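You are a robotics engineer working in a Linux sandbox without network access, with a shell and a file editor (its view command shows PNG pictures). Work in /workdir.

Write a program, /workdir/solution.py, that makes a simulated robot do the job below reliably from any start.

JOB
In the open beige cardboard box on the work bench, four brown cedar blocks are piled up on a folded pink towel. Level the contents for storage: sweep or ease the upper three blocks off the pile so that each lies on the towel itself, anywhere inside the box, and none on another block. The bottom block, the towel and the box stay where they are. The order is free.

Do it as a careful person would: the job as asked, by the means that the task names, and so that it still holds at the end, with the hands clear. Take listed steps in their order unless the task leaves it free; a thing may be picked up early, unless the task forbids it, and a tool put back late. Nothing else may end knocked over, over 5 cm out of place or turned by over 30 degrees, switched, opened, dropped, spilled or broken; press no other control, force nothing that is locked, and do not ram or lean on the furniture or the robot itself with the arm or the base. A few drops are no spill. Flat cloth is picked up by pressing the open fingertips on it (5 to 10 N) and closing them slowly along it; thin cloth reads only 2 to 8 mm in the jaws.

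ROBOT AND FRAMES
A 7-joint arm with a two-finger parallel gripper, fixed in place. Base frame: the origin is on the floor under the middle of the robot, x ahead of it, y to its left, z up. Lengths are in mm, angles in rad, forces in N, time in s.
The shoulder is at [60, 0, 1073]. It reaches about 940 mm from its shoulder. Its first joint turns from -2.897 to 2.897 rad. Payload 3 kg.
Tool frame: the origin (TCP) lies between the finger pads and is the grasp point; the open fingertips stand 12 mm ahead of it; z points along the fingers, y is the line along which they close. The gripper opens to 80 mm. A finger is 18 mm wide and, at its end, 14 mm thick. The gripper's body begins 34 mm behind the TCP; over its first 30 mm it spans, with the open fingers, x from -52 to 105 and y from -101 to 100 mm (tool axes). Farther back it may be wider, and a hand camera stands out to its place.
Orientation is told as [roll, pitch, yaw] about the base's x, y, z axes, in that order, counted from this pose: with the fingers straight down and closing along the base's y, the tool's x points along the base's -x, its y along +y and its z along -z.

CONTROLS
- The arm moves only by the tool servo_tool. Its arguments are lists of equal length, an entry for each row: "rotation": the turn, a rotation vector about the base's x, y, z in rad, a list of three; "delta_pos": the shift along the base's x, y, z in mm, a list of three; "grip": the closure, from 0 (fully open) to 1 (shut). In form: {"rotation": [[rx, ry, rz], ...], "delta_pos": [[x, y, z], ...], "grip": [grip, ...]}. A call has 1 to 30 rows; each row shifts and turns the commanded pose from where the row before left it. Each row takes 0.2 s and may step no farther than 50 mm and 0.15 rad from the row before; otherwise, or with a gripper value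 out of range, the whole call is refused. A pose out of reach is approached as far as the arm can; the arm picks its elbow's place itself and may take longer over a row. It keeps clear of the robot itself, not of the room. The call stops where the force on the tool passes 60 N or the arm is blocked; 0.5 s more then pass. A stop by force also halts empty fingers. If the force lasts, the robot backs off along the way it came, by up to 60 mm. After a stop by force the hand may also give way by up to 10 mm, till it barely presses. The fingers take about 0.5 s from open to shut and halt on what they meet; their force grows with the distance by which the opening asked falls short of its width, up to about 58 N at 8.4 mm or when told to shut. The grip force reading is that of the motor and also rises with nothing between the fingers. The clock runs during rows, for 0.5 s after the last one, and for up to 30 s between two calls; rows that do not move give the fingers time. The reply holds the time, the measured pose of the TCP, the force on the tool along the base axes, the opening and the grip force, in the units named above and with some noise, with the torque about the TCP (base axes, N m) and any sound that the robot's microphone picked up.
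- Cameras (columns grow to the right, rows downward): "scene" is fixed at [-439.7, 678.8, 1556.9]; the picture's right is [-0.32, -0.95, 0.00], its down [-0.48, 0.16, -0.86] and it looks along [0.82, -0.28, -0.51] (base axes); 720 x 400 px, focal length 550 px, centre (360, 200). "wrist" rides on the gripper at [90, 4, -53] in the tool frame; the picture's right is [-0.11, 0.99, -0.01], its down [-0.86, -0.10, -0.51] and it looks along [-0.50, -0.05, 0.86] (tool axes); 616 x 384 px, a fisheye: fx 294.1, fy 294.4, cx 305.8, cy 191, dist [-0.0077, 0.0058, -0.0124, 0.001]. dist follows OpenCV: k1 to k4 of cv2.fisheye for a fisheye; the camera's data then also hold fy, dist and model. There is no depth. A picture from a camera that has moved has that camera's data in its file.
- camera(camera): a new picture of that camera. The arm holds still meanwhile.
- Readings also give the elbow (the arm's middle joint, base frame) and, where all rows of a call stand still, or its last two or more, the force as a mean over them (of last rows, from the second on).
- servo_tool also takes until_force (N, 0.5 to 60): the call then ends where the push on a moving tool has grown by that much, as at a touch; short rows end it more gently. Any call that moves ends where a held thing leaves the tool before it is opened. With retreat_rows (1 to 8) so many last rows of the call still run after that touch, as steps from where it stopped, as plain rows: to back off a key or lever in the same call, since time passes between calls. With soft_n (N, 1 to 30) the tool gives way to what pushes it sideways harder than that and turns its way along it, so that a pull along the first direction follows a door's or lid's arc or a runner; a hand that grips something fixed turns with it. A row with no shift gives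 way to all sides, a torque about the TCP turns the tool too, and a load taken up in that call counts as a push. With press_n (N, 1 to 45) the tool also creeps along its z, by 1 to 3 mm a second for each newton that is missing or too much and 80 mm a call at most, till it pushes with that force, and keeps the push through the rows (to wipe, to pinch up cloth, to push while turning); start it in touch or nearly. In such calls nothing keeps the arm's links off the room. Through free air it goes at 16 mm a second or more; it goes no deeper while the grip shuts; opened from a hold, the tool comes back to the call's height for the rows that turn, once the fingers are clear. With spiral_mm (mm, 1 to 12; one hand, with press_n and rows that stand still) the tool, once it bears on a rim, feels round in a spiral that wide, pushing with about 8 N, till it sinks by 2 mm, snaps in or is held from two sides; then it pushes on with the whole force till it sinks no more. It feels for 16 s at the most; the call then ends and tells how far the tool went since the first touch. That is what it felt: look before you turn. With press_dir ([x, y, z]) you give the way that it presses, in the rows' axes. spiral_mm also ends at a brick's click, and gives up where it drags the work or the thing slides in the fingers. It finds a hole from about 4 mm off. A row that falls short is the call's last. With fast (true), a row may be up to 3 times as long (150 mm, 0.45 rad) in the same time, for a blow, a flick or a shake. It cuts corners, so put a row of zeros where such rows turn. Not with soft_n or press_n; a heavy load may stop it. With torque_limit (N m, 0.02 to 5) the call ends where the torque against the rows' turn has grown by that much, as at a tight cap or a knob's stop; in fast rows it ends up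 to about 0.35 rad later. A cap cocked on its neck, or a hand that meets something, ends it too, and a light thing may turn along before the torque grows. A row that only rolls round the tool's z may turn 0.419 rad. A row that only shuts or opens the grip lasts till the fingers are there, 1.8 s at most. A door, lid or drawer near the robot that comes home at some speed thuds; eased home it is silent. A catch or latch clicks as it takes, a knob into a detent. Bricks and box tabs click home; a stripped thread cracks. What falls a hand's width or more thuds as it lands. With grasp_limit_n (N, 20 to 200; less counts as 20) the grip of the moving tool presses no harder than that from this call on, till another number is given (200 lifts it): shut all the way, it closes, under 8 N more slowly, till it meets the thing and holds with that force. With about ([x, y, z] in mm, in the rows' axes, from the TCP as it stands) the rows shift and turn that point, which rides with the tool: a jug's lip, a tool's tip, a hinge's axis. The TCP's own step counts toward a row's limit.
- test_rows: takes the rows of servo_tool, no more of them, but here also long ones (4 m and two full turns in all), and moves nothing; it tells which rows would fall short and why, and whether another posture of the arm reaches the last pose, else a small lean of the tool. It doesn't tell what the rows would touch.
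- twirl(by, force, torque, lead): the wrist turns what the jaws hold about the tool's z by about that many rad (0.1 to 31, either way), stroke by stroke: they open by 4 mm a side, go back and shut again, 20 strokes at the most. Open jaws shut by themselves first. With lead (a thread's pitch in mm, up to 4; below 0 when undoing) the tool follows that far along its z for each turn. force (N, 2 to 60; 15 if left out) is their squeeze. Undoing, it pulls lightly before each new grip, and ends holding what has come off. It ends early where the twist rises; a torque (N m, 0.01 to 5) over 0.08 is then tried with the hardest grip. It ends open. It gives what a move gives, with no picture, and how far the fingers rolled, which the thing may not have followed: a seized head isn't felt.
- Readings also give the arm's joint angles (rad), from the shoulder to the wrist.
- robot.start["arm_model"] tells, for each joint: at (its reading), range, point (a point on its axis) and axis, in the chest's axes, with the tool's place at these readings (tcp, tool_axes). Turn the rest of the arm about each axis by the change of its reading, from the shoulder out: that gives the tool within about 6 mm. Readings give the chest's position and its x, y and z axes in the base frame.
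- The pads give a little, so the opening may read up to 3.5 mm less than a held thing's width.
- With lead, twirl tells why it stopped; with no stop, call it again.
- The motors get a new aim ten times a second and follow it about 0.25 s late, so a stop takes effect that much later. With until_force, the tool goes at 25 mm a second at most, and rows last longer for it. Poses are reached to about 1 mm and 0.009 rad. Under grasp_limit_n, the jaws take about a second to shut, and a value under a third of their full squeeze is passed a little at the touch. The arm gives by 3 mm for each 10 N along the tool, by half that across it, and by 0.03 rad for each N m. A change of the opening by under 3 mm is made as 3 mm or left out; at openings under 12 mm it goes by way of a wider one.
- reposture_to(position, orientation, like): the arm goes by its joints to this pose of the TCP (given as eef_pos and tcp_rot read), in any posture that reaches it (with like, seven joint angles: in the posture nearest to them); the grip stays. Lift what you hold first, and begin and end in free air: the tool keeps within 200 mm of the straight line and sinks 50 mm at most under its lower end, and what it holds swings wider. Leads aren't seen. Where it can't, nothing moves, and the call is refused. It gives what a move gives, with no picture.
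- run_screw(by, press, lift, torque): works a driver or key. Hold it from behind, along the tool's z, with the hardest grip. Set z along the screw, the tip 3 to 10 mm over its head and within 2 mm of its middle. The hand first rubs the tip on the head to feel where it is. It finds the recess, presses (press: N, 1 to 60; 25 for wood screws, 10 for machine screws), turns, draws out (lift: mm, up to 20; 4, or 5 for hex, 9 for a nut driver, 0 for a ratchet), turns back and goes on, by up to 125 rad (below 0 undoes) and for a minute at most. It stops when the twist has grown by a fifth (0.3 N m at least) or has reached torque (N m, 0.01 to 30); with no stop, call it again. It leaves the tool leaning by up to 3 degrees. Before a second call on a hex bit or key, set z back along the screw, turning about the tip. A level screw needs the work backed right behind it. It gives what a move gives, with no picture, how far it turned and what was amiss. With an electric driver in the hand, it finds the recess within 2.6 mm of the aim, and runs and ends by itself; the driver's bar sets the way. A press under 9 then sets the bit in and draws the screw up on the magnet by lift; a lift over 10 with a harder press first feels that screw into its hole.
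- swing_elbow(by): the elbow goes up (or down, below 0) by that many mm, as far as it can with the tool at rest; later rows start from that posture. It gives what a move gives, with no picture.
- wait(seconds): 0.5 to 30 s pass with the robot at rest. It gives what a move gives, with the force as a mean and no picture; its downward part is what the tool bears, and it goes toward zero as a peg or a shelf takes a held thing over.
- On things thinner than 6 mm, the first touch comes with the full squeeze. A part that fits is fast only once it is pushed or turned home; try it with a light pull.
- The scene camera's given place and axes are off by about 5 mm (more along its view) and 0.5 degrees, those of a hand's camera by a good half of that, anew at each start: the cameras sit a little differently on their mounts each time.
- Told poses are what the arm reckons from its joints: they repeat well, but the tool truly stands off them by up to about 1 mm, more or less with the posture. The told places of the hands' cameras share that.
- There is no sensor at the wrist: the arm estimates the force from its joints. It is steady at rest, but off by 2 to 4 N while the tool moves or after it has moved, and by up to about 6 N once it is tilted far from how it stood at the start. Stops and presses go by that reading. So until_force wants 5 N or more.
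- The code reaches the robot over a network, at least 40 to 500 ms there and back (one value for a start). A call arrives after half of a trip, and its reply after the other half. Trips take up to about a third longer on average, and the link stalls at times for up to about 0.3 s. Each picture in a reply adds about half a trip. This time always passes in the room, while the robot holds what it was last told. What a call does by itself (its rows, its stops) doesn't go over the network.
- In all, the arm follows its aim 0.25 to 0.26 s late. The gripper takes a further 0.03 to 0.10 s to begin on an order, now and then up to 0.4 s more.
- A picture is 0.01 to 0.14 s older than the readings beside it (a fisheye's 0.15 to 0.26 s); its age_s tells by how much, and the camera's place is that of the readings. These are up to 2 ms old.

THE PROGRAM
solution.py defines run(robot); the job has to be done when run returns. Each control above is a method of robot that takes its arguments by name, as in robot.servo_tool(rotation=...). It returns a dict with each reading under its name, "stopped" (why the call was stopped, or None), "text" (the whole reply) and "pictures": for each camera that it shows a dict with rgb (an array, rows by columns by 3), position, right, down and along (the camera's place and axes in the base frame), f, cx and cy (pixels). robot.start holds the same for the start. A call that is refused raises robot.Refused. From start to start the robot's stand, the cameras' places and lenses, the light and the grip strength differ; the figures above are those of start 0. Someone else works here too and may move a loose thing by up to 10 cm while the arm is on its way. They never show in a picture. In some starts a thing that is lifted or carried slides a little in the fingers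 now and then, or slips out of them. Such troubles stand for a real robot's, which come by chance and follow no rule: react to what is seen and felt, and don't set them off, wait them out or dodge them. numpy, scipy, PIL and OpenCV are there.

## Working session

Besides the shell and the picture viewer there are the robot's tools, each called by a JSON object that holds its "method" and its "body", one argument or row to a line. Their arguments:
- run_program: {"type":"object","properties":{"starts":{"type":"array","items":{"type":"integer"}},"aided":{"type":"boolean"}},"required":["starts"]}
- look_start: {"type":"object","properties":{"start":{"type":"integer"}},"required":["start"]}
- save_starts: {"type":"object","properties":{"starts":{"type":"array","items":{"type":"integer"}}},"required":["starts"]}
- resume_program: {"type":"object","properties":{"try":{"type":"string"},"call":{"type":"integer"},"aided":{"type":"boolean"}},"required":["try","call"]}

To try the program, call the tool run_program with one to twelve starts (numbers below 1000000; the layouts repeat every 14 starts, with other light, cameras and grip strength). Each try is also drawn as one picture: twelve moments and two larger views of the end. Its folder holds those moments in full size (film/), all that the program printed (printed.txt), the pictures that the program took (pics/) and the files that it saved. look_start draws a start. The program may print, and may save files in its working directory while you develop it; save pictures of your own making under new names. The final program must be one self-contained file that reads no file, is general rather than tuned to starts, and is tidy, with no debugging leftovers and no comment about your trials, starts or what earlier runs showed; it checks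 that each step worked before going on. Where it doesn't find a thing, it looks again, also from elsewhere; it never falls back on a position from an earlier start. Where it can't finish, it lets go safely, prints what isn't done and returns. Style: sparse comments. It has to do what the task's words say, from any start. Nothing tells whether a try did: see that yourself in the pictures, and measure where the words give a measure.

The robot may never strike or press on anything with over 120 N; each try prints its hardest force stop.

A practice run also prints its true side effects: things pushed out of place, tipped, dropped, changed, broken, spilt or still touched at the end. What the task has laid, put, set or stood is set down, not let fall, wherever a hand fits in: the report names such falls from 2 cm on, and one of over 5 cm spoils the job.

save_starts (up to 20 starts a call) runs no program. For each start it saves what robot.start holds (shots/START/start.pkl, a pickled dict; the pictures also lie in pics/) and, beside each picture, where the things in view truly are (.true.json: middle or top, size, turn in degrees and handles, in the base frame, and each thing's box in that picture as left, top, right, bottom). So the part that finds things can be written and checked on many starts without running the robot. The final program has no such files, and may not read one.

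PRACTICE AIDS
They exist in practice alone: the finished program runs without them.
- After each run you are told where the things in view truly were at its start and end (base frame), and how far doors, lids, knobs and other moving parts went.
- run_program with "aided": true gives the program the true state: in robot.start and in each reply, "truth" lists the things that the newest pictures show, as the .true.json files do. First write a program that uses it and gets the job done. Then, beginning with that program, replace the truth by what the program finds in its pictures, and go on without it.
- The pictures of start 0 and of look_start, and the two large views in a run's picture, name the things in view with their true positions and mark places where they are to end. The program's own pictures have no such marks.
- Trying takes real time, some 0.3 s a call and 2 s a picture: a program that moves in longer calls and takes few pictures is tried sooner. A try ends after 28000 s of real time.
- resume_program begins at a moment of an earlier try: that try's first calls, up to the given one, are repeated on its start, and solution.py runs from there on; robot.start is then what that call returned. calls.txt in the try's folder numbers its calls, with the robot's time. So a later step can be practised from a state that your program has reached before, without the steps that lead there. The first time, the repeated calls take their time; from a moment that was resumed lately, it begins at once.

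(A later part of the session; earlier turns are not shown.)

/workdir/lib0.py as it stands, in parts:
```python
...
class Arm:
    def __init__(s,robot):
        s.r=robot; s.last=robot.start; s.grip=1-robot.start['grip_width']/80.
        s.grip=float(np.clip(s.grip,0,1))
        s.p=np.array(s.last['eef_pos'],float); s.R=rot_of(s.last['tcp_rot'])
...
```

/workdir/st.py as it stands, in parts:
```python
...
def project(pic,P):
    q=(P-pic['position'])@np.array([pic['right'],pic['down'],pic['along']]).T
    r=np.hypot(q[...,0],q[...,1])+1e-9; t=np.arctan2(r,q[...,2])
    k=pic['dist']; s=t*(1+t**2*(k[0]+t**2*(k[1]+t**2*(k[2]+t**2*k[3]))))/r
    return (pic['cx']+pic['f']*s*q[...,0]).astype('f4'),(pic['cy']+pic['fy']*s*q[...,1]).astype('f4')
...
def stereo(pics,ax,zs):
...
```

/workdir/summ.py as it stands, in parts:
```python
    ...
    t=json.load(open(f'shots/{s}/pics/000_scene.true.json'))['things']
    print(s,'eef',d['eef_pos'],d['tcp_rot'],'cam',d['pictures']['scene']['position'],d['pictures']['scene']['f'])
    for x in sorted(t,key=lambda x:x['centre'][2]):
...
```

View /workdir/pics/m.png

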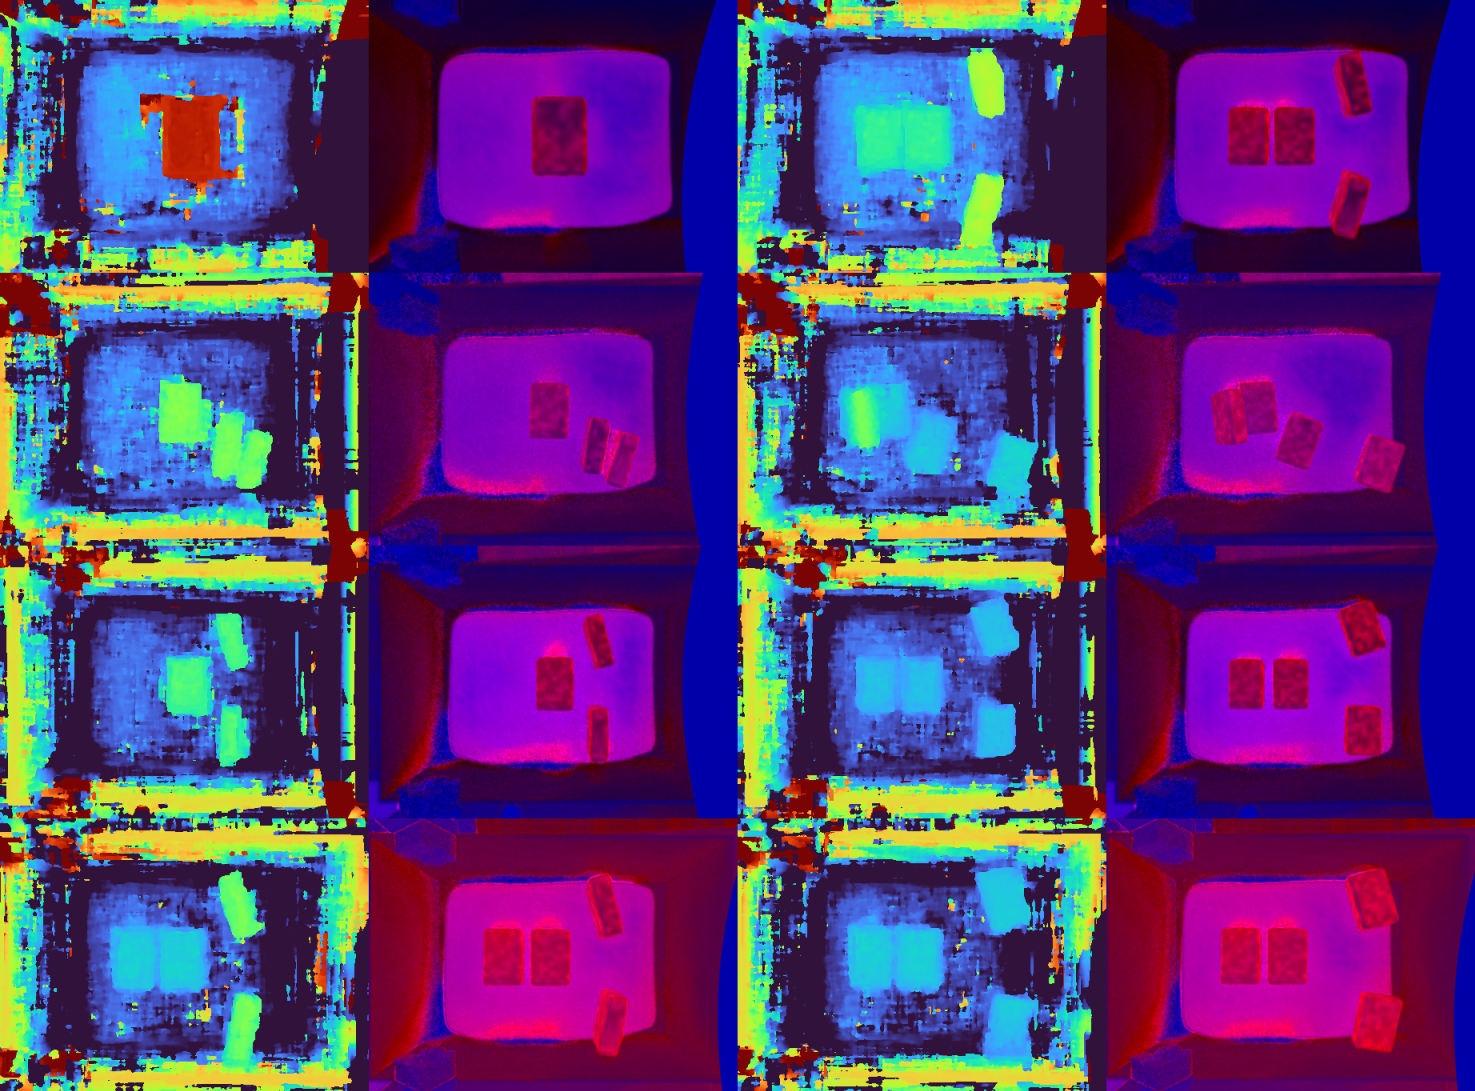

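```bash
cd /workdir; cat > ev.py <<'E'
from st import *
for s in (4,9,10,11,2,5,46,7):
    d=pickle.load(open(f'runs/009_start{s}/data.pkl','rb'))
    B=[x for x in d[2][2] if x['name']=='cedar block']; y=np.radians(B[0]['yaw']+90); ax=np.array([[np.cos(y),np.sin(y),0],[-np.sin(y),np.cos(y),0]])
    out=f'{s:3d}'
    for tag in ('s0','s1','s2','s4'):
        e=[x for x in d if x[0]==tag]; p=[x[1] for x in e]; p=p[-1:]+p[:-1]
        B1=[x for x in e[-1][2] if x['name']=='cedar block']; c0=p[0]['position']
        z,c,im=stereo(p,ax,c0[2]-225+np.arange(-30,110,1.5))
        a,b=np.meshgrid(np.arange(-NU,NU+1)/F,np.arange(-NV,NV+1)/F); U=a*(c0[2]-z);V=b*(c0[2]-z)
        t=max([x for x in B1 if np.hypot(*(x['centre']-c0)[:2])<32],key=lambda x:x['centre'][2]); q=ax@(t['centre']-c0)
        m=(abs(U-q[0])<12)&(abs(V-q[1])<18)
        zt=np.median(z[m]); out+=f" | {tag} dz {zt-t['centre'][2]-t['size'][2]/2:.1f}"
        if tag=='s0':
            bg=im[...,2]-im[...,1]; ring=(abs(a)>.22)&(abs(a)<.3)&(abs(b)<.15)
            lab,_=ndi.label(bg<(np.median(bg[m])+np.median(bg[ring]))/2); k=lab==lab[NV,NU]
            r=cv2.minAreaRect((np.c_[a[k],b[k]]*(c0[2]-zt)).astype('f4'))
            tw=[x for x in e[-1][2] if 'towel' in x['name']][0]
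            out+=f" xy {np.round(r[0]-q,1)} size {np.round(sorted(r[1]),1)} {t['size']} towel {np.median(z[ring&(a<0)])-tw['top_z']:.1f} {np.median(z[ring&(a>0)])-tw['top_z']:.1f}"
    print(out)
E
python3 ev.py
```

```text
  4 | s0 dz 3.2 xy [ 1.5 -4.2] size [34.3 49.5] [51.0, 36.0, 22.0] towel 5.7 3.0 | s1 dz 2.5 | s2 dz 2.4 | s4 dz 3.1
  9 | s0 dz -5.0 xy [-2.1 -0.4] size [34.6 53. ] [51.0, 35.0, 18.0] towel -3.5 -11.0 | s1 dz -6.1 | s2 dz -6.1 | s4 dz -6.0
 10 | s0 dz -3.9 xy [0.5 1.1] size [30.5 45.2] [45.0, 31.0, 15.0] towel -2.0 -8.7 | s1 dz -4.3 | s2 dz -4.2 | s4 dz -4.4
 11 | s0 dz 3.4 xy [ 3.9 -0.4] size [33.8 48.6] [49.0, 35.0, 19.0] towel 5.6 0.4 | s1 dz 3.8 | s2 dz 3.2 | s4 dz 4.2
  2 | s0 dz -0.9 xy [-2.4  1.1] size [31.2 45.7] [46.0, 32.0, 16.0] towel 1.1 -6.4 | s1 dz -0.5 | s2 dz -0.7 | s4 dz -0.4
  5 | s0 dz 1.7 xy [-1.  -0.3] size [31.2 44.7] [45.0, 32.0, 17.0] towel 2.4 -4.3 | s1 dz 1.3 | s2 dz 1.4 | s4 dz 2.3
 46 | s0 dz -0.5 xy [-1.9  4.2] size [34.4 50. ] [51.0, 36.0, 22.0] towel 2.9 -5.0 | s1 dz -1.1 | s2 dz -0.9 | s4 dz -1.2
  7 | s0 dz 0.6 xy [-0.6 -0.7] size [38.7 56. ] [57.0, 40.0, 22.0] towel 3.9 -6.1 | s1 dz 1.4 | s2 dz 0.5 | s4 dz 0.5
```

```bash
cd /workdir; cat > ev2.py <<'E'
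from st import *
for s in (7,10,46):
    d=pickle.load(open(f'runs/009_start{s}/data.pkl','rb'))
    B=[x for x in d[2][2] if x['name']=='cedar block']; y=np.radians(B[0]['yaw']+90); ax=np.array([[np.cos(y),np.sin(y),0],[-np.sin(y),np.cos(y),0]])
    e=[x for x in d if x[0]=='s4']; P=[x[1] for x in e]
    for i in range(4):
        p=P[-1:]+[P[i]]*4; out=f'{s} view{i}'
        B1=[x for x in e[-1][2] if x['name']=='cedar block']; c0=p[0]['position']
        z,c,im=stereo(p,ax,c0[2]-225+np.arange(-30,50,1.5))
        a,b=np.meshgrid(np.arange(-NU,NU+1)/F,np.arange(-NV,NV+1)/F); U=a*(c0[2]-z);V=b*(c0[2]-z)
        for t in B1:
            q=ax@(t['centre']-c0); m=np.hypot(U-q[0],V-q[1])<12
            out+=f" u{q[0]:.0f}:{np.median(z[m])-t['centre'][2]-t['size'][2]/2:.1f}"
        tw=[x for x in e[-1][2] if 'towel' in x['name']][0]; out+=' towel'
        for uu,vv in ((-100,0),(-80,0),(-50,50),(-50,-50),(0,50),(0,-50),(40,0),(60,0),(80,0),(100,0)):
            out+=f" {uu},{vv}:{np.median(z[np.hypot(U-uu,V-vv)<12])-tw['top_z']:.1f}"
        print(out)
E
python3 ev2.py
```

```text
7 view0 u87:1.5 u97:0.6 u-39:0.1 u1:0.1 towel -100,0:-10.6 -80,0:-1.7 -50,50:-2.9 -50,-50:0.1 0,50:-2.9 0,-50:-8.7 40,0:-20.6 60,0:-18.8 80,0:-6.7 100,0:-18.0
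7 view1 u87:1.4 u97:0.1 u-39:1.0 u1:0.4 towel -100,0:34.9 -80,0:1.3 -50,50:2.4 -50,-50:1.9 0,50:-0.7 0,-50:-6.2 40,0:-5.9 60,0:-5.1 80,0:-6.9 100,0:-18.0
7 view2 u87:0.1 u97:-1.0 u-39:1.0 u1:0.8 towel -100,0:-9.5 -80,0:-2.4 -50,50:-2.6 -50,-50:0.8 0,50:-1.9 0,-50:-8.0 40,0:3.4 60,0:-1.1 80,0:-8.5 100,0:-18.0
7 view3 u87:3.1 u97:2.0 u-39:1.4 u1:1.2 towel -100,0:-6.0 -80,0:0.6 -50,50:4.7 -50,-50:1.7 0,50:9.5 0,-50:-5.6 40,0:15.0 60,0:-2.0 80,0:-4.0 100,0:-10.0
10 view0 u66:-4.3 u64:-4.1 u-41:-3.8 u-0:-3.9 towel -100,0:0.2 -80,0:10.2 -50,50:-2.9 -50,-50:-1.8 0,50:-6.7 0,-50:-10.6 40,0:-4.5 60,0:-8.0 80,0:-14.4 100,0:-26.2
10 view1 u66:-4.0 u64:-3.9 u-41:-4.2 u-0:-4.3 towel -100,0:24.6 -80,0:-2.3 -50,50:-4.5 -50,-50:-4.6 0,50:-5.2 0,-50:-5.4 40,0:-5.9 60,0:-8.8 80,0:-12.8 100,0:-22.8
10 view2 u66:-7.3 u64:-5.4 u-41:-4.1 u-0:-3.8 towel -100,0:-15.8 -80,0:-8.3 -50,50:-1.9 -50,-50:-3.7 0,50:-11.5 0,-50:-9.8 40,0:-5.2 60,0:-12.3 80,0:-24.6 100,0:-31.7
10 view3 u66:-3.4 u64:-3.7 u-41:-3.6 u-0:-3.6 towel -100,0:-14.1 -80,0:-4.2 -50,50:-0.9 -50,-50:-0.9 0,50:-7.0 0,-50:-9.5 40,0:-4.3 60,0:-9.6 80,0:-9.3 100,0:-19.4
46 view0 u90:-0.5 u100:-0.9 u-35:0.2 u1:-0.3 towel -100,0:-6.4 -80,0:-1.8 -50,50:2.0 -50,-50:0.5 0,50:-6.5 0,-50:-9.7 40,0:-8.0 60,0:-3.7 80,0:-7.9 100,0:-15.3
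46 view1 u90:0.4 u100:-2.8 u-35:-1.2 u1:-1.2 towel -100,0:-5.6 -80,0:-1.3 -50,50:-0.1 -50,-50:-1.4 0,50:-2.5 0,-50:-8.1 40,0:-4.8 60,0:-7.6 80,0:-10.0 100,0:-21.0
46 view2 u90:-31.3 u100:-53.4 u-35:-2.0 u1:-0.9 towel -100,0:-7.4 -80,0:-2.7 -50,50:-2.7 -50,-50:-3.6 0,50:-7.6 0,-50:-5.8 40,0:-3.3 60,0:-8.1 80,0:-12.2 100,0:-35.4
46 view3 u90:3.5 u100:-0.3 u-35:1.1 u1:0.4 towel -100,0:-2.2 -80,0:2.0 -50,50:3.7 -50,-50:2.5 0,50:0.2 0,-50:-8.3 40,0:-1.0 60,0:-2.7 80,0:-9.6 100,0:-17.7
```

```bash
cd /workdir; cat > ev3.py <<'E'
from st import *
def axes(p): return np.array([p['right'],p['down'],p['along']]).T
def ortho(p,c,ax,hu,hv,res=.4):
    a,b=np.meshgrid(np.arange(-hu,hu+1)*res,np.arange(-hv,hv+1)*res)
    g=cv2.remap(np.log(p['rgb'].astype('f4')+12).mean(2),*project(p,c+a[...,None]*ax[0]+b[...,None]*ax[1]),cv2.INTER_CUBIC)
    g=cv2.GaussianBlur(g,(0,0),1.5); h=g-cv2.GaussianBlur(g,(0,0),5)
    return h/np.sqrt(cv2.GaussianBlur(h*h,(0,0),5)+1e-4)
for s in (4,9,10,11,2,5,46,7):
    d=pickle.load(open(f'runs/009_start{s}/data.pkl','rb'))
    B=[x for x in d[2][2] if x['name']=='cedar block']; y=np.radians(B[0]['yaw']+90); ax=np.array([[np.cos(y),np.sin(y),0],[-np.sin(y),np.cos(y),0]])
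    e=[x for x in d if x[0]=='s0']; p=[x[1] for x in e]; p=p[-1:]+p[:-1]; c0=p[0]['position']
    z,c,im=stereo(p,ax,c0[2]-225+np.arange(-30,110,1.5))
    a,b=np.meshgrid(np.arange(-NU,NU+1)/F,np.arange(-NV,NV+1)/F)
    t=max(B,key=lambda x:x['centre'][2]); m=(abs(a)<.08)&(abs(b)<.12); zt=np.median(z[m])
    bg=im[...,2]-im[...,1]; ring=(abs(a)>.22)&(abs(a)<.3)&(abs(b)<.15)
    lab,_=ndi.label(bg<(np.median(bg[m])+np.median(bg[ring]))/2); k=lab==lab[NV,NU]
    r=cv2.minAreaRect((np.c_[a[k],b[k]]*(c0[2]-zt)).astype('f4'))
    X=c0+np.array(r[0])@ax; X[2]=zt; W,L=sorted(r[1]); true=np.array(t['centre'])+[0,0,t['size'][2]/2]
    hu,hv=int((W/2-2)/.4),int((L/2-2)/.4); S=50
    T=ortho(p[0],X,ax,hu+S,hv+S)[S:-S,S:-S]; A=[];Y=[];sc=[]
    for q in [x[1] for x in d if x[0]=='cal']:
        M=cv2.matchTemplate(ortho(q,X,ax,hu+S,hv+S),T,cv2.TM_CCOEFF_NORMED); _,mx,_,loc=cv2.minMaxLoc(M); sc.append(mx)
        ray=X-q['position']; A.append((np.eye(3)-np.outer(ray/ray[2],[0,0,1]))[:2]@(axes(p[0])-axes(q))); Y.append(((np.array(loc)-S)*.4@ax)[:2])
    out=f'{s} raw {np.round(X-true,1)} ncc {np.round(sc,2)}'
    for sub in ((0,1,2),(0,1),(0,2)):
        AA=np.vstack([A[i] for i in sub]);YY=np.concatenate([Y[i] for i in sub]); ee=np.linalg.lstsq(AA,YY,rcond=None)[0]
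        out+=f' | {np.round(X+axes(p[0])@ee-true,1)} r{np.abs(AA@ee-YY).max():.1f}'
    print(out)
E
python3 ev3.py
```

```text
4 raw [ 1.7 -4.1  3.3] ncc [0.64 0.8  0.88] | [ 0.1 -0.2 -0.7] r0.4 | [ 0.1 -0.4 -0.4] r0.4 | [ 0.  -0.  -0.4] r0.4
9 raw [-2.1 -0.3 -5. ] ncc [0.61 0.84 0.9 ] | [-0.3 -1.8 -0.6] r0.8 | [-0.2 -2.  -0.5] r0.8 | [-0.4 -1.7 -0.5] r0.8
10 raw [ 0.3  1.2 -4.1] ncc [0.72 0.82 0.94] | [-0.1  0.2 -0.2] r0.1 | [ 0.   0.3 -0.5] r0.1 | [-0.1  0.1 -0.5] r0.1
11 raw [3.9 0.2 3.4] ncc [0.66 0.76 0.95] | [-0.1 -0.8  0.7] r0.4 | [-0.1 -1.   0.9] r0.4 | [-0.2 -0.6  0.9] r0.4
2 raw [-2.5  0.8 -1. ] ncc [0.71 0.83 0.92] | [-0.4 -0.7 -1.2] r0.4 | [-0.3 -0.5 -1.5] r0.4 | [-0.5 -0.8 -1.5] r0.4
5 raw [-0.9 -0.5  1.7] ncc [0.64 0.78 0.91] | [-0.4 -0.5  0.1] r0.2 | [-0.2 -0.6  0.1] r0.0 | [-0.5 -0.4  0.2] r0.0
46 raw [-2.1  4.1 -0.4] ncc [0.68 0.87 0.92] | [ 0.2  0.5 -1.8] r0.4 | [ 0.3  0.4 -1.8] r0.4 | [ 0.1  0.6 -1.7] r0.4
7 raw [-0.7 -0.7  0.6] ncc [0.63 0.87 0.94] | [ 0.1 -0.9 -1.9] r0.4 | [-0.1 -0.9 -1.6] r0.4 | [ 0.3 -0.9 -1.8] r0.4
```

```bash
cd /workdir; cat > solution.py <<'E'
"""Level a pile of four cedar blocks on a towel in a box.

The hand camera maps the box by stereo. The shut fingers then make one stroke at a time: they sweep
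the top block off the pile, or tip over a block that came to rest on its edge. The box is mapped
again after every stroke. Lengths are in mm, in the base frame.
"""
from dataclasses import dataclass, replace

import cv2
import numpy as np
from scipy import ndimage as ndi
from scipy.spatial.transform import Rotation as Rot

UP = np.array([0.0, 0.0, 1.0])
SHOULDER = np.array([60.0, 0.0, 1073.0])
TOOL_DOWN = np.diag([-1.0, 1.0, -1.0])
TIP = 12.0                               # fingertips ahead of the TCP
FINGERS = np.array([18.0, 28.0, 46.0])   # the shut fingers, up to the gripper's body
LOOK_DOWN = 0.52                         # tool tilt that points the hand camera straight down
BLOCKS = 4
SINK = 2.0                               # the pile's dent in the towel
SURVEY_HEIGHT = 220.0
BASELINE = 45.0
FOCAL, HALF_U, HALF_V, PAD = 300.0, 220, 165, 70   # the virtual top-down camera, in pixels


class GiveUp(Exception):
    pass


def heading(angle):
    return np.array([np.cos(angle), np.sin(angle), 0.0])


def angle_of(vector):
    return float(np.arctan2(vector[1], vector[0]))


def level_axes(angle):
    return np.array([heading(angle), heading(angle + np.pi / 2), UP])


def at_height(point, z):
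    return np.array([point[0], point[1], z])


@dataclass
class Cuboid:
    centre: np.ndarray
    axes: np.ndarray    # one axis a row; a block's are its length, width and thickness
    size: np.ndarray

    def reach(self, direction):
        return np.abs(direction @ self.axes.T) @ self.size / 2

    def gap(self, other):
        normals = np.vstack([self.axes, other.axes])
        apart = np.abs(normals @ (other.centre - self.centre))
        return float(np.max(apart - self.reach(normals) - other.reach(normals)))

    def room(self, inner):
        """How far another cuboid keeps inside this one's outline."""
        sides = self.axes[:2]
        out = np.abs(sides @ (inner.centre - self.centre)) + inner.reach(sides)
        return float(np.min(self.size[:2] / 2 - out))

    def moved(self, shift):
        return replace(self, centre=self.centre + shift)

    @property
    def top(self):
        return self.centre[2] + self.reach(UP)


def outline(points, z):
    """The smallest level rectangle round the points, long side first."""
    centre, size, degrees = cv2.minAreaRect(points[:, :2].astype(np.float32))
    angle = np.radians(degrees + 90 * (size[1] > size[0]))
    return Cuboid(at_height(centre, z), level_axes(angle), np.array([max(size), min(size), 0.0]))


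# ---------------------------------------------------------------- pictures

def camera_axes(pic):
    return np.array([pic["right"], pic["down"], pic["along"]]).T


def log_colour(pic):
    return np.log(np.asarray(pic["rgb"], np.float32) + 12)


def blur(image, sigma):
    return cv2.GaussianBlur(image, (0, 0), sigma)


def chroma(image):
    image = blur(image, 0.8)
    return image[..., 0] - image[..., 1], image[..., 2] - image[..., 1]


def texture(image, fine, coarse):
    grey = blur(image.mean(2), fine)
    detail = grey - blur(grey, coarse)
    return detail / np.sqrt(blur(detail ** 2, 0.8 * coarse) + 0.012 ** 2)


def sample(pic, points):
    """The hand camera's log colours at a grid of points."""
    local = (points - pic["position"]) @ camera_axes(pic)
    radius = np.hypot(local[..., 0], local[..., 1]) + 1e-9
    theta = np.arctan2(radius, local[..., 2])
    scale = theta * np.polyval([*pic["dist"][::-1], 1], theta ** 2) / radius
    x = pic["cx"] + pic["f"] * scale * local[..., 0]
    y = pic["cy"] + pic["fy"] * scale * local[..., 1]
    return cv2.remap(log_colour(pic), x.astype(np.float32), y.astype(np.float32), cv2.INTER_CUBIC)


def pixel_ray(pic, x, y):
    xy = np.array([(x - pic["cx"]) / pic["f"], (y - pic["cy"]) / pic.get("fy", pic["f"])])
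    if pic.get("model") == "fisheye":
        xy = cv2.fisheye.undistortPoints(xy.reshape(1, 1, 2), np.eye(3), np.array(pic["dist"], float))
    ray = camera_axes(pic) @ np.append(xy, 1)
    return ray / np.linalg.norm(ray)


def opened(mask, size):
    return cv2.morphologyEx(mask.astype(np.uint8), cv2.MORPH_OPEN, np.ones((size, size), np.uint8)) > 0


def hull_of(mask):
    hull = cv2.convexHull(cv2.findNonZero(mask.astype(np.uint8)))
    return cv2.fillConvexPoly(np.zeros(mask.shape, np.uint8), hull, 1) > 0


def spot_pile(pic):
    """The ray to a brown patch set in a convex pink one, or None."""
    red, blue = chroma(log_colour(pic))
    pinkness = blue + 0.6 * red
    votes = np.zeros(red.shape)
    for level in np.arange(np.median(pinkness), pinkness.max(), 0.03):
        labels, _ = ndi.label(opened(pinkness > level, 3))
        for index, box in enumerate(ndi.find_objects(labels), 1):
            pink = labels[box] == index
            if not 300 < pink.sum() < 0.4 * red.size:
                continue
            hull = hull_of(pink)
            brown = hull & ~pink & (blue[box] < np.median(blue[box][pink]) - 0.2)
            brown = opened(brown & (red[box] > np.median(red[box][pink]) - 0.25), 5)
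            if 0.02 < brown.sum() / hull.sum() < 0.4 and (pink | brown).sum() > 0.85 * hull.sum():
                votes[box] += brown
    labels, count = ndi.label(votes >= 2)
    if not count:
        return None
    best = 1 + np.argmax(ndi.sum(votes, labels, range(1, count + 1)))
    y, x = ndi.center_of_mass(labels == best)
    return pixel_ray(pic, x, y)


def triangulate(sights):
    across = [np.eye(3) - np.outer(ray, ray) for _, ray in sights]
    point = np.linalg.lstsq(sum(across), sum(a @ s[0] for a, s in zip(across, sights)), rcond=None)[0]
    miss = max(np.linalg.norm(a @ (point - s[0])) for a, s in zip(across, sights))
    return point, miss


# ---------------------------------------------------------------- stereo survey

def top_down_rays(axes, pad=0):
    u, v = np.meshgrid(np.arange(-HALF_U - pad, HALF_U + pad + 1), np.arange(-HALF_V - pad, HALF_V + pad + 1))
    return (u[..., None] * axes[0] + v[..., None] * axes[1]) / FOCAL - UP


def smooth_costs(costs, small=0.03, jump=0.5):
    """Semi-global aggregation of a (level, row, column) cost volume."""
    total = np.zeros_like(costs)
    for axis in (1, 2):
        lines = np.ascontiguousarray(np.moveaxis(costs, axis, 0))
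        summed = np.zeros_like(lines)
        for step in (1, -1):
            path = np.zeros_like(lines[0])
            for i in range(len(lines))[::step]:
                best = np.minimum(path, jump)
                best[1:] = np.minimum(best[1:], path[:-1] + small)
                best[:-1] = np.minimum(best[:-1], path[1:] + small)
                path = lines[i] + best
                path -= path.min(0)
                summed[i] += path
        total += np.moveaxis(summed, 0, axis)
    return total


def stereo_depth(pics, axes):
    """Depth under the first camera, from four more that stand round it."""
    def features(pic):
        image = sample(pic, pic["position"] + top_down_rays(axes, PAD))
        return np.dstack([0.5 * texture(image, 0.8, 3.5), *(2.5 * c for c in chroma(image))])

    middle, *others = map(features, pics)
    middle = middle[PAD:-PAD, PAD:-PAD]
    half, step = np.array([HALF_U, HALF_V]), 1.5
    depths = np.arange(SURVEY_HEIGHT - 115, SURVEY_HEIGHT + 45, step)
    costs = []
    for depth in depths:
        views = []
        for pic, other in zip(pics[1:], others):
            offset = axes @ (pics[0]["position"] - pic["position"])
            scale = depth / (depth - offset[2])
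            shift = half + PAD + scale * (offset[:2] * FOCAL / depth - half)
            warped = cv2.warpAffine(other, np.c_[scale * np.eye(2), shift], middle.shape[1::-1],
                                    flags=cv2.INTER_LINEAR | cv2.WARP_INVERSE_MAP)
            unlike = cv2.transform(cv2.absdiff(warped, middle), np.ones((1, 3)))
            views.append(blur(np.minimum(unlike, 1.2), 1.5))
        unhidden = np.minimum(views[0], views[2]) + np.minimum(views[1], views[3])
        costs.append(0.35 * unhidden + 0.075 * sum(views))
    costs = smooth_costs(np.array(costs))
    best = np.clip(costs.argmin(0), 1, len(depths) - 2)
    a, b, c = (np.take_along_axis(costs, best[None] + d, 0)[0] for d in (-1, 0, 1))
    return depths[best] + step * np.clip((a - c) / (2 * np.abs(a + c - 2 * b) + 1e-6), -1, 1)


class Survey:
    """The towel and the blocks on it as seen from straight above."""

    def __init__(self, pics, yaw):
        self.pic, self.eye, self.axes = pics[0], pics[0]["position"], level_axes(yaw)
        rays = top_down_rays(self.axes)
        off_axis = np.hypot(rays[..., 0], rays[..., 1])
        red, blue = chroma(sample(self.pic, self.eye + rays))
        pinkness = blue + 0.6 * red
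        cloth = (off_axis < 0.45) & (pinkness > np.percentile(pinkness[off_axis < 0.45], 55))
        towel_red, towel_blue = np.median(red[cloth]), np.median(blue[cloth])
        labels, count = ndi.label(opened((blue > towel_blue - 0.22) & (red > towel_red - 0.32), 5))
        parts = 1 + np.flatnonzero(ndi.sum(cloth, labels, range(1, count + 1)) > 300)
        if not len(parts):
            raise GiveUp("the towel is not in view")
        pink = np.isin(labels, parts)
        self.inside = hull_of(pink)
        brown = opened(self.inside & (blue < towel_blue - 0.22), 9)
        if not brown.any():
            raise GiveUp("no block is in view")
        self.brown_below = (towel_blue + np.median(blue[brown])) / 2
        self.brown = opened(self.inside & (blue < self.brown_below), 7)
        self.depth = stereo_depth(pics, self.axes)
        self.points = self.eye + rays * self.depth[..., None]
        bare = pink & (off_axis < 0.32) & ~ndi.binary_dilation(self.brown, iterations=8)
        if bare.sum() < 500:
            raise GiveUp("too little of the towel is in view")
        floor = float(np.median(self.points[bare][:, 2]))
        edge_depth = self.eye[2] - floor + 20   # the towel is widest below its rounded top
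        self.towel = outline(self.eye + rays[self.inside] * edge_depth, floor)

    def pile_face(self):
        """The highest block's top face, and the number of blocks that lie apart from it."""
        labels, count = ndi.label(self.brown)
        patches = [labels == i for i in range(1, count + 1)]
        patches = [p for p in patches if p.sum() > 700]
        if not patches:
            raise GiveUp("no block is in view")
        z = self.points[..., 2]
        patch = max(patches, key=lambda p: np.median(z[p]))
        top = float(np.median(z[patch]))
        face = opened(ndi.binary_fill_holes(patch & (np.abs(z - top) < 8)), 5)
        if not face.any():
            raise GiveUp("the pile's top is unclear")
        return outline(self.eye + top_down_rays(self.axes)[face] * (self.eye[2] - top), top), len(patches) - 1

    def unchanged(self, pic):
        """Whether the blocks are still where this survey saw them."""
        _, blue = chroma(sample(pic, self.points))
        core = ndi.binary_erosion(self.brown, iterations=3)
        near = np.einsum("ijk,k", self.points - pic["position"], pic["down"])
        ahead = np.einsum("ijk,k", self.points - pic["position"], pic["along"])
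        seen = core & (np.abs(near) < 0.6 * ahead)
        return seen.any() and np.mean(blue[seen] < self.brown_below + 0.08) > 0.7

    def pixels(self, points):
        local = (points - self.eye) @ self.axes.T
        depth = -local[..., 2]
        x = np.clip(np.rint(HALF_U + FOCAL * local[..., 0] / depth), 0, 2 * HALF_U).astype(np.int32)
        y = np.clip(np.rint(HALF_V + FOCAL * local[..., 1] / depth), 0, 2 * HALF_V).astype(np.int32)
        return x, y, depth

    def explained_by(self, blocks):
        mask = np.zeros_like(self.brown)
        for block in blocks:
            local = np.abs((self.points - block.centre) @ block.axes.T) - block.size / 2
            corners = block.centre + ((np.indices((2, 2, 2)).reshape(3, 8).T - 0.5) * block.size) @ block.axes
            hull = cv2.convexHull(np.c_[self.pixels(corners)[:2]])
            shape = cv2.fillConvexPoly(np.zeros(mask.shape, np.uint8), hull, 1) > 0
            mask |= shape & (local.max(2) < 7)
        return mask

    def match(self, centres, axes, size, taken):
        """For many poses of a block: the area that agrees with the survey, less the area that does not."""
        grid = np.stack(np.meshgrid(*[np.linspace(-0.46, 0.46, 8)] * 2), -1).reshape(-1, 2)
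        eye = np.einsum("nij,nj->ni", axes, self.eye - centres)
        reward = (self.brown & ~taken).astype(float)
        bare = self.inside & ~self.brown
        score = 0.0
        for k in range(3):
            facing = np.maximum(np.abs(eye[:, k]) - size[k] / 2, 0) / np.linalg.norm(eye, axis=1)
            middle = centres + axes[:, k] * np.sign(eye[:, [k]]) * size[k] / 2
            x, y, depth = self.pixels(middle[:, None] + (np.insert(grid, k, 0, 1) * size) @ axes)
            proud = (self.depth[y, x] - depth) * facing[:, None]
            fit = np.exp(-(proud / 5) ** 2)
            value = fit * reward[y, x] - (1 - fit) * (proud > 0)
            value = np.where(bare[y, x], -1, np.where(self.brown[y, x], value, fit - 0.7))
            score = score + value.mean(1) * facing * np.prod(size) / size[k]
        return score


def camera_error(survey, face, pics):
    """The hand camera's offset on its mount, from where other views find the pile's top face."""
    step, margin = 0.4, 50

    def patch(pic):
        u, v = (np.arange(-n, n + 1) * step for n in ((face.size[:2] / 2 - 2) / step).astype(int) + margin)
        return texture(sample(pic, face.centre + u[None, :, None] * face.axes[0] + v[:, None, None] * face.axes[1]),
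                       1.5, 5)

    template = patch(survey.pic)[margin:-margin, margin:-margin]
    rows, shifts = [], []
    for pic in pics:
        _, likeness, _, peak = cv2.minMaxLoc(cv2.matchTemplate(patch(pic), template, cv2.TM_CCOEFF_NORMED))
        if likeness < 0.3:
            return None
        ray = face.centre - pic["position"]
        onto_face = (np.eye(3) - np.outer(ray / ray[2], UP))[:2]
        rows.extend(onto_face @ (camera_axes(survey.pic) - camera_axes(pic)))
        shifts.extend((np.array(peak) - margin) * step @ face.axes[:2, :2])
    error = np.linalg.lstsq(rows, shifts, rcond=None)[0]
    return error if np.abs(rows @ error - shifts).max() < 2 else None


# ---------------------------------------------------------------- block poses

def fit_block(survey, size, floor, seeds, low, high, taken, rng):
    """Best of many poses (x, y, lift over the floor, roll, pitch, yaw), refined within bounds."""
    def placed(poses):
        axes = Rot.from_euler("xyz", poses[:, 3:]).as_matrix().transpose(0, 2, 1)
        return poses[:, :3] + np.outer(floor + np.abs(axes[:, :, 2]) @ size / 2, UP), axes

    scores = survey.match(*placed(seeds), size, taken)
    poses = seeds[np.argsort(-scores)[:24]]
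    for spread in np.geomspace(1, 0.1, 14):
        noise = rng.normal(size=(len(poses), 50, 6)) * (rng.random((len(poses), 50, 6)) < 0.6)
        noise[:, 0] = 0
        trials = np.clip(poses[:, None] + noise * spread * [5, 5, 3, 0.15, 0.1, 0.2], low, high)
        scores = survey.match(*placed(trials.reshape(-1, 6)), size, taken).reshape(len(poses), -1)
        poses, scores = trials[np.arange(len(poses)), scores.argmax(1)], scores.max(1)
    centres, axes = placed(poses[[scores.argmax()]])
    return Cuboid(centres[0], axes[0], size), scores.max()


def find_blocks(survey, base):
    """The pile on the bottom block's place, from the bottom up, and the blocks that are off it."""
    rng = np.random.default_rng(0)
    size, floor = base.size, base.centre[2] - base.size[2] / 2 + SINK
    home = np.array([*base.centre[:2], 0, 0, 0, angle_of(base.axes[0])])
    slack = np.array([15, 15, 6, 0.2, 0.2, 0.45])
    low, high = home - slack, home + slack + [0, 0, (BLOCKS - 1) * size[2], 0, 0, 0]
    seeds = rng.uniform(low, high, (2000, 6)) * [1, 1, 1, 0, 0, 1]
    top, score = fit_block(survey, size, floor, seeds, low, high, survey.explained_by([]), rng)
    if score < 0.25 * size[0] * size[1]:
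        raise GiveUp("the pile is not in its place")
    count = 1 + int(np.clip(np.rint((top.centre[2] - base.centre[2]) / size[2]), 0, BLOCKS - 1))
    pile = [base.moved(UP * size[2] * i) for i in range(count - 1)] + [top]

    low, high = np.full(6, -np.inf), np.full(6, np.inf)
    low[2], high[2] = -12, 4
    loose, scores = {}, {}
    for i in list(range(BLOCKS - count)) * 2:
        taken = survey.explained_by(pile + [b for j, b in loose.items() if j != i])
        spots = survey.points[survey.brown & ~taken]
        if len(spots) < 100:
            raise GiveUp("a block is not in view")
        seeds = rng.uniform(0, np.pi, (5000, 6))
        seeds[:, :3] = spots[rng.integers(len(spots), size=len(seeds))] * [1, 1, 0]
        seeds[:4000, 4] = seeds[4000:, 3] = seeds[:1000, 3] = 0
        seeds[1000:2500, 3] = np.pi / 2
        loose[i], scores[i] = fit_block(survey, size, floor, seeds, low, high, taken, rng)
    if any(s < 0.25 * size[0] * size[2] for s in scores.values()):
        raise GiveUp("not every block can be made out")
    return pile, list(loose.values())


# ---------------------------------------------------------------- strokes

@dataclass
class Stroke:
    kind: str
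    start: np.ndarray   # of the fingertips
    end: np.ndarray
    result: Cuboid      # where the block should come to rest
    margin: float       # the least room to spare for the fingers and the block


class Planner:
    def __init__(self, towel, pile, loose, blocked):
        self.towel, self.pile, self.loose, self.blocked = towel, pile, loose, blocked
        self.length, self.width, self.thick = self.size = pile[0].size
        self.level = pile[0].centre[2] + self.thick / 2
        self.upright = [b for b in loose if abs(b.axes[2, 2]) < 0.87 or b.top > self.level + 0.55 * self.thick]

    def others(self, block):
        return [b for b in self.pile + self.loose if b is not block]

    def stroke(self, kind, start, end, result, others):
        """A list of the stroke, or an empty one if the fingers have no room for it."""
        axes = level_axes(angle_of(end - start))
        fingers = [Cuboid(p + UP * FINGERS[2] / 2, axes, FINGERS) for p in np.linspace(start, end, 6)]
        clear = min(f.gap(b) for f in fingers for b in others)
        inside = min(self.towel.room(f) for f in fingers)
        if clear < 2 or inside < -5 or any(np.linalg.norm(start - p) < 4 for p in self.blocked):
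            return []
        landing = min(result.gap(b) for b in others)
        return [Stroke(kind, start, end, result, min(3 * (clear - 2), landing, self.towel.room(result) + 12))]

    def sweeps(self):
        block, others, found = self.pile[-1], self.others(self.pile[-1]), []
        last = len(self.pile) == 2
        yaw = angle_of(block.axes[0])
        for turn in np.radians([90, -90, 0, 180, 60, 120, -60, -120]):
            way, endwise = heading(yaw + turn), abs(np.cos(turn)) > 0.9
            if endwise and not last:
                continue
            half = block.reach(way)
            travel = 2 * half + 7 if last else half + 32
            result = Cuboid(at_height(block.centre + way * travel, self.level - self.thick / 2),
                            level_axes(yaw), self.size)
            preference = 3 * (endwise == last) + abs(np.cos(2 * turn))
            for run_up, height, cost in ((20, 0.42, 0), (20, 0.6, 0.5), (10, 0.42, 1), (5, 0.42, 2), (5, 0.6, 2.5)):
                middle = block.centre + UP * (height - 0.5) * self.thick - way * FINGERS[0] / 2
                for s in self.stroke("sweep", middle - way * (half + run_up),
                                     middle + way * (half + (10 if endwise else 15)), result, others):
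                    found.append((min(s.margin, 5) + preference - cost, s))
        return found

    def tips(self, block, others):
        """Strokes that roll a block over one of its level edges onto a broad face."""
        hinge = int(abs(block.axes[1, 2]) < abs(block.axes[0, 2]))
        found = []
        for turn in (np.pi / 2, -np.pi / 2):
            yaw = angle_of(block.axes[hinge]) + turn
            way, side = level_axes(yaw)[:2]
            to_go = 1 - np.arctan2(block.axes[2] @ way, block.axes[2, 2]) % np.pi / np.pi
            if to_go < 0.3:     # it already leans on something that way
                continue
            tall = self.size[1 - hinge]
            travel = (tall + self.thick) * to_go + 4
            result = Cuboid(at_height(block.centre + way * travel, self.level - self.thick / 2),
                            level_axes(yaw + np.pi / 2 * (1 - hinge)), self.size)
            z = max(min(block.top, self.level - self.thick + tall) - 9, self.level + 5)
            for offset in (0, 10, -10):
                middle = at_height(block.centre, z) + side * offset - way * FINGERS[0] / 2
                strokes = self.stroke("tip", middle - way * (block.reach(way) + 5),
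                                      middle + way * (travel - tall / 2 + 3) + UP * 6, result, others)
                found += [(min(s.margin, 12) - abs(offset) / 5, s) for s in strokes]
        return found

    def slides(self, block, others):
        """Strokes that push a hemmed-in block along itself to where it can be tipped."""
        hinge = int(abs(block.axes[1, 2]) < abs(block.axes[0, 2]))
        rubbing = min(0, *(block.gap(b) for b in others)) - 3
        found = []
        for turn in (0, np.pi):
            way, side = level_axes(angle_of(block.axes[hinge]) + turn)[:2]
            aside = (FINGERS[1] - self.thick) / 2
            for travel in (20, 35, self.length + 4, self.length + 10):
                if min(block.moved(way * t).gap(b) for t in np.linspace(0, travel, 6) for b in others) < rubbing:
                    break
                result = block.moved(way * travel)
                if abs(block.axes[2, 2]) > 0.6:     # once off its prop it drops flat by itself
                    then = min(result.gap(b) for b in others)
                else:
                    then = max((score for score, _ in self.tips(result, others)), default=-np.inf)
                for offset in (0, aside + 4, -aside - 4, aside + 7, -aside - 7):
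                    start = (at_height(block.centre, self.level + 5.5) + side * offset
                             - way * (block.reach(way) + FINGERS[0] / 2))
                    for s in self.stroke("slide", start - way * 6, start + way * travel, result, others):
                        room = min(then, self.towel.room(result) + 12, 12)
                        found.append((room - 7 - travel / 50 - abs(offset) / 10, s))
        return found

    def best(self):
        sweeps = self.sweeps() if len(self.pile) > 1 else []
        options = [o for o in sweeps if o[1].margin > 0]
        if not options:
            for block in self.upright:
                options += self.tips(block, self.others(block)) + self.slides(block, self.others(block))
            options = [o for o in options if o[0] > (-10 if o[1].kind == "slide" else -3)]
        return max(options or sweeps, key=lambda o: o[0], default=(0, None))[1]


# ---------------------------------------------------------------- the arm

class Arm:
    def __init__(self, robot):
        self.robot, self.state = robot, robot.start
        _, self.tilt, self.yaw = self.state["tcp_rot"]
        self.camera_mount = self.rotation.T @ (robot.start["pictures"]["wrist"]["position"] - self.position)
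        self.camera_error = np.zeros(3)

    @property
    def position(self):
        return np.array(self.state["eef_pos"], float)

    @property
    def rotation(self):
        return Rot.from_euler("xyz", self.state["tcp_rot"]).as_matrix() @ TOOL_DOWN

    @staticmethod
    def tool_axes(yaw, tilt):
        return Rot.from_euler("xyz", [0, tilt, yaw]).as_matrix() @ TOOL_DOWN

    @staticmethod
    def easy_yaw(yaw, place):
        """This yaw or its opposite, whichever the wrist has room for there."""
        least = angle_of(place - SHOULDER) + 0.15
        return least + (yaw - least) % np.pi

    def move(self, target, yaw=None, tilt=None, grip=0.0, step=40.0, rest=0, **guard):
        """Go straight to a pose; tells whether the tool got there."""
        yaw, tilt = self.yaw if yaw is None else yaw, self.tilt if tilt is None else tilt
        shift = target - self.position
        count = int(np.ceil(max(np.linalg.norm(shift) / step, np.hypot(yaw - self.yaw, tilt - self.tilt) / 0.12, 1)))
        poses = [self.rotation] + [self.tool_axes(*p) for p in
                                   np.linspace([self.yaw, self.tilt], [yaw, tilt], count + 1)[1:]]
        turns = [Rot.from_matrix(b @ a.T).as_rotvec() for a, b in zip(poses, poses[1:])]
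        turns = [(t / max(1, np.linalg.norm(t) / 0.148)).tolist() for t in turns] + [[0, 0, 0]] * rest
        shifts = [(shift / count).tolist()] * count + [[0, 0, 0]] * rest
        for i in range(0, len(turns), 30):
            self.state = self.robot.servo_tool(rotation=turns[i:i + 30], delta_pos=shifts[i:i + 30],
                                               grip=[grip] * len(turns[i:i + 30]), **guard)
            _, self.tilt, reached = self.state["tcp_rot"]
            meant = self.yaw + (yaw - self.yaw) / 2
            self.yaw = meant + (reached - meant + np.pi) % (2 * np.pi) - np.pi
            if self.state["stopped"]:
                return False
        return np.linalg.norm(target - self.position) < 4 and np.hypot(yaw - self.yaw, tilt - self.tilt) < 0.05

    def rise(self, z):
        if z > self.position[2] + 1:
            self.move(at_height(self.position, z), grip=float(self.state["grip_width"] < 40), step=25)

    def picture(self):
        pic = dict(self.robot.camera(camera="wrist")["pictures"]["wrist"])
        pic["position"] = np.array(pic["position"], float) + camera_axes(pic) @ self.camera_error
        return pic

    def look_from(self, eye, yaw, tilt=LOOK_DOWN):
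        self.move(eye - self.tool_axes(yaw, tilt) @ self.camera_mount, yaw, tilt, rest=2)
        return self.picture()


# ---------------------------------------------------------------- the job

class Job:
    def __init__(self, robot):
        self.robot, self.arm = robot, Arm(robot)
        self.towel = self.base = None
        self.blocked = []
        self.left = "the upper three blocks are still on the pile"

    def vantage_points(self, height):
        for fresh in (False, True):
            pic = (self.robot.camera(camera="scene") if fresh else self.robot.start)["pictures"]["scene"]
            ray = spot_pile(pic)
            if ray is not None and ray[2] < -0.1:
                for drop in (150, 300) if fresh else (200,):
                    z = self.robot.start["eef_pos"][2] - drop
                    out = at_height(pic["position"] + ray * (z - pic["position"][2]) / ray[2] - SHOULDER, 0)
                    yield at_height(SHOULDER, height) + heading(angle_of(out)) * np.clip(np.linalg.norm(out), 500, 680)
        ahead = angle_of(self.robot.start["eef_pos"] - SHOULDER)
        for turn in (0, 0.6, -0.6, 1.2, -1.2):
            yield at_height(SHOULDER, height) + heading(np.clip(ahead + turn, -2.2, 2.2)) * 580

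    def locate(self):
        """The rough place of the blocks, from two views high over the bench."""
        height = max(SHOULDER[2] + 260, self.robot.start["eef_pos"][2] + 150)
        self.arm.rise(height - 90)
        for eye in self.vantage_points(height):
            yaw = angle_of(eye - SHOULDER) + 2.3
            sights = []
            for place in (eye, eye - heading(angle_of(eye - SHOULDER)) * 90):
                pic = self.arm.look_from(place, yaw)
                ray = spot_pile(pic)
                if ray is None:
                    break
                sights.append((pic["position"], ray))
            else:
                point, miss = triangulate(sights)
                if miss < 8 and 200 < height - point[2] < 800:
                    return point, yaw
        raise GiveUp("the box was not found")

    def survey(self, eye, yaw):
        """Map the box, moving over the towel's middle if that lies elsewhere."""
        for _ in range(4):
            ring = [self.arm.look_from(eye + heading(yaw + k * np.pi / 2) * BASELINE, yaw) for k in range(4)]
            survey = Survey([self.arm.look_from(eye, yaw)] + ring, yaw)
            better = survey.towel.centre + UP * SURVEY_HEIGHT
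            lengthwise = self.arm.easy_yaw(angle_of(survey.towel.axes[0]), better)
            if np.linalg.norm(better - eye) < 28 and abs(np.sin(lengthwise - yaw)) < 0.3:
                return survey
            eye, yaw = at_height(better, max(better[2], eye[2] - 25)), lengthwise
        raise GiveUp("the towel could not be mapped")

    def measure(self):
        """Find the pile, the camera's offset and the blocks' size."""
        place, yaw = self.locate()
        survey = self.survey(place + UP * (SURVEY_HEIGHT - 65), yaw)
        face, _ = survey.pile_face()
        yaw, distance = self.arm.yaw, survey.eye[2] - face.centre[2]
        pics = [self.arm.look_from(face.centre + distance * (UP * np.cos(slant) - heading(y) * np.sin(slant)),
                                   y, LOOK_DOWN - slant)
                for y, slant in ((yaw - np.pi / 2, 0), (yaw - np.pi / 2, LOOK_DOWN), (yaw, LOOK_DOWN))]
        error = camera_error(survey, face, pics)
        if error is None:
            raise GiveUp("the views of the pile do not agree")
        self.arm.camera_error = self.arm.camera_error + error
        self.towel = survey.towel.moved(camera_axes(survey.pic) @ error)
        survey = self.survey_towel()
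        face, apart = survey.pile_face()
        self.towel = survey.towel
        foot = self.towel.centre[2] - SINK
        size = face.size + [0.7, 0.7, (face.centre[2] - foot) / max(BLOCKS - apart, 1)]
        if not 0.25 < size[2] / size[1] < 0.9:
            raise GiveUp("the pile does not look like one of flat blocks")
        self.base = Cuboid(at_height(face.centre, foot + size[2] / 2), face.axes, size)
        return survey

    def survey_towel(self, aside=0.0):
        eye = self.towel.centre + UP * SURVEY_HEIGHT + self.towel.axes[0] * aside
        return self.survey(eye, self.arm.easy_yaw(angle_of(self.towel.axes[0]), eye))

    def follow_box(self, towel):
        """Carry the bottom block's place along if the box has been moved."""
        shift = at_height(towel.centre - self.towel.centre, 0)
        turn = (angle_of(towel.axes[0]) - angle_of(self.towel.axes[0]) + np.pi / 2) % np.pi - np.pi / 2
        if np.linalg.norm(shift) > 6 or abs(turn) > 0.08:
            self.base, self.towel = (replace(c.moved(shift), axes=c.axes @ level_axes(turn))
                                     for c in (self.base, self.towel))

    def observe(self):
        """A survey and the blocks in it; after a failure it looks again from elsewhere."""
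        for attempt, aside in enumerate((0.0, 15.0, -15.0, 0.0)):
            try:
                if self.base is None:
                    survey = self.measure()
                elif attempt < 3:
                    survey = self.survey_towel(aside)
                else:
                    place, yaw = self.locate()
                    survey = self.survey(at_height(place, self.towel.centre[2] + SURVEY_HEIGHT), yaw)
                self.follow_box(survey.towel)
                return survey, *find_blocks(survey, self.base)
            except GiveUp as error:
                reason = error
                print(f"Looking again: {reason}.")
        raise reason

    def perform(self, stroke, survey):
        arm = self.arm
        start, end = stroke.start + UP * TIP, stroke.end + UP * TIP
        over = self.base.centre[2] + BLOCKS * self.base.size[2] + TIP + 10
        yaw = arm.easy_yaw(angle_of(end - start), start)
        arm.move(at_height(start, arm.position[2]), yaw, 0.0, rest=1)
        if not survey.unchanged(arm.picture()):
            print("The blocks are no longer where they were seen.")
            return
        if (arm.move(at_height(start, over), yaw, 0.0, grip=1.0, rest=4)
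                and arm.move(start, yaw, 0.0, grip=1.0, step=10, until_force=8)):
            if stroke.kind == "sweep":  # brisk, or friction drags the whole pile over
                arm.move(end, yaw, 0.0, grip=1.0, step=49)
            else:
                arm.move(end, yaw, 0.0, grip=1.0, step=8, until_force=10)
        else:
            print("The fingers could not get down beside the block.")
            self.blocked.append(stroke.start)
        arm.rise(over + 15)

    def level(self):
        for strokes_left in range(16, -1, -1):
            survey, pile, loose = self.observe()
            planner = Planner(self.towel, pile, loose, self.blocked)
            if len(pile) == 1 and not planner.upright:
                return
            self.left = f"{len(pile) - 1} block(s) still on the pile, {len(planner.upright)} off it but not flat"
            stroke = planner.best()
            if stroke is None:
                raise GiveUp("there is no room for another stroke")
            if strokes_left:
                print(f"{self.left}: {stroke.kind}")
                self.perform(stroke, survey)
        raise GiveUp("the strokes did not bring the blocks down")

    def withdraw(self):
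        if self.towel is not None:
            self.arm.rise(self.towel.centre[2] + SURVEY_HEIGHT)


def run(robot):
    job = Job(robot)
    try:
        job.level()
        print("Done: all four blocks lie flat on the towel.")
    except (GiveUp, robot.Refused) as reason:
        print(f"Not done: {job.left} ({reason}).")
    job.withdraw()
E
cat > t1.py <<'E'
import pickle,json,numpy as np,time
from solution import *
for s in range(20):
    d=pickle.load(open(f'shots/{s}/start.pkl','rb')); p=d['pictures']['scene']
    B=[x for x in json.load(open(f'shots/{s}/pics/000_scene.true.json'))['things'] if x['name']=='cedar block']; c=np.mean([b['centre'] for b in B],0)
    t=time.time();r=spot_pile(p); print(s,None if r is None else round(np.linalg.norm(np.cross(r,c-p['position']))),end='; ')
print(time.time()-t)
for s in (4,9,10,11,2,5,46,7):
    d=pickle.load(open(f'runs/009_start{s}/data.pkl','rb'))
    B=[x for x in d[2][2] if x['name']=='cedar block']; top=np.array(B[0]['centre'])+[0,0,B[0]['size'][2]/2]
    S=[(x[1]['position'],spot_pile(x[1])) for x in d[:2]]
    pt,miss=triangulate(S); yaw=np.radians(B[0]['yaw']+270)
    def sv(tag,off=0):
        p=[dict(x[1],position=x[1]['position']+off) for x in d if x[0]==tag]; return Survey(p[-1:]+p[:-1],yaw)
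    v=sv('s0'); f,n=v.pile_face(); off=top-f.centre
    tw=[x for x in d[2][2] if 'towel' in x['name']][0]; c=np.array(tw['corners'])
    print(s,'tri',(pt-top).round(),round(miss,1),'face',f.size.round(1),n,B[0]['size'],'H',round((f.centre[2]-v.towel.centre[2]+2)/4,1),'floor',round(v.towel.centre[2]+off[2]-tw['top_z'],1),'towel',v.towel.size.round(),np.linalg.norm(c[1]-c[0]).round(),np.linalg.norm(c[2]-c[1]).round(),(v.towel.centre+off-tw['centre'])[:2].round())
    size=f.size+[.7,.7,(f.centre[2]-v.towel.centre[2]+2)/4]
    base=Cuboid(at_height(f.centre,v.towel.centre[2]-2+size[2]/2)+off,f.axes,size); towel=v.towel.moved(off)
    for tag in ('s1','s2','s3','s4'):
        v=sv(tag,off); t=time.time(); T=[x for x in [x for x in d if x[0]==tag][-1][2] if x['name']=='cedar block']
        try: pile,loose=find_blocks(v,base)
        except GiveUp as e: print('  ',tag,e); continue
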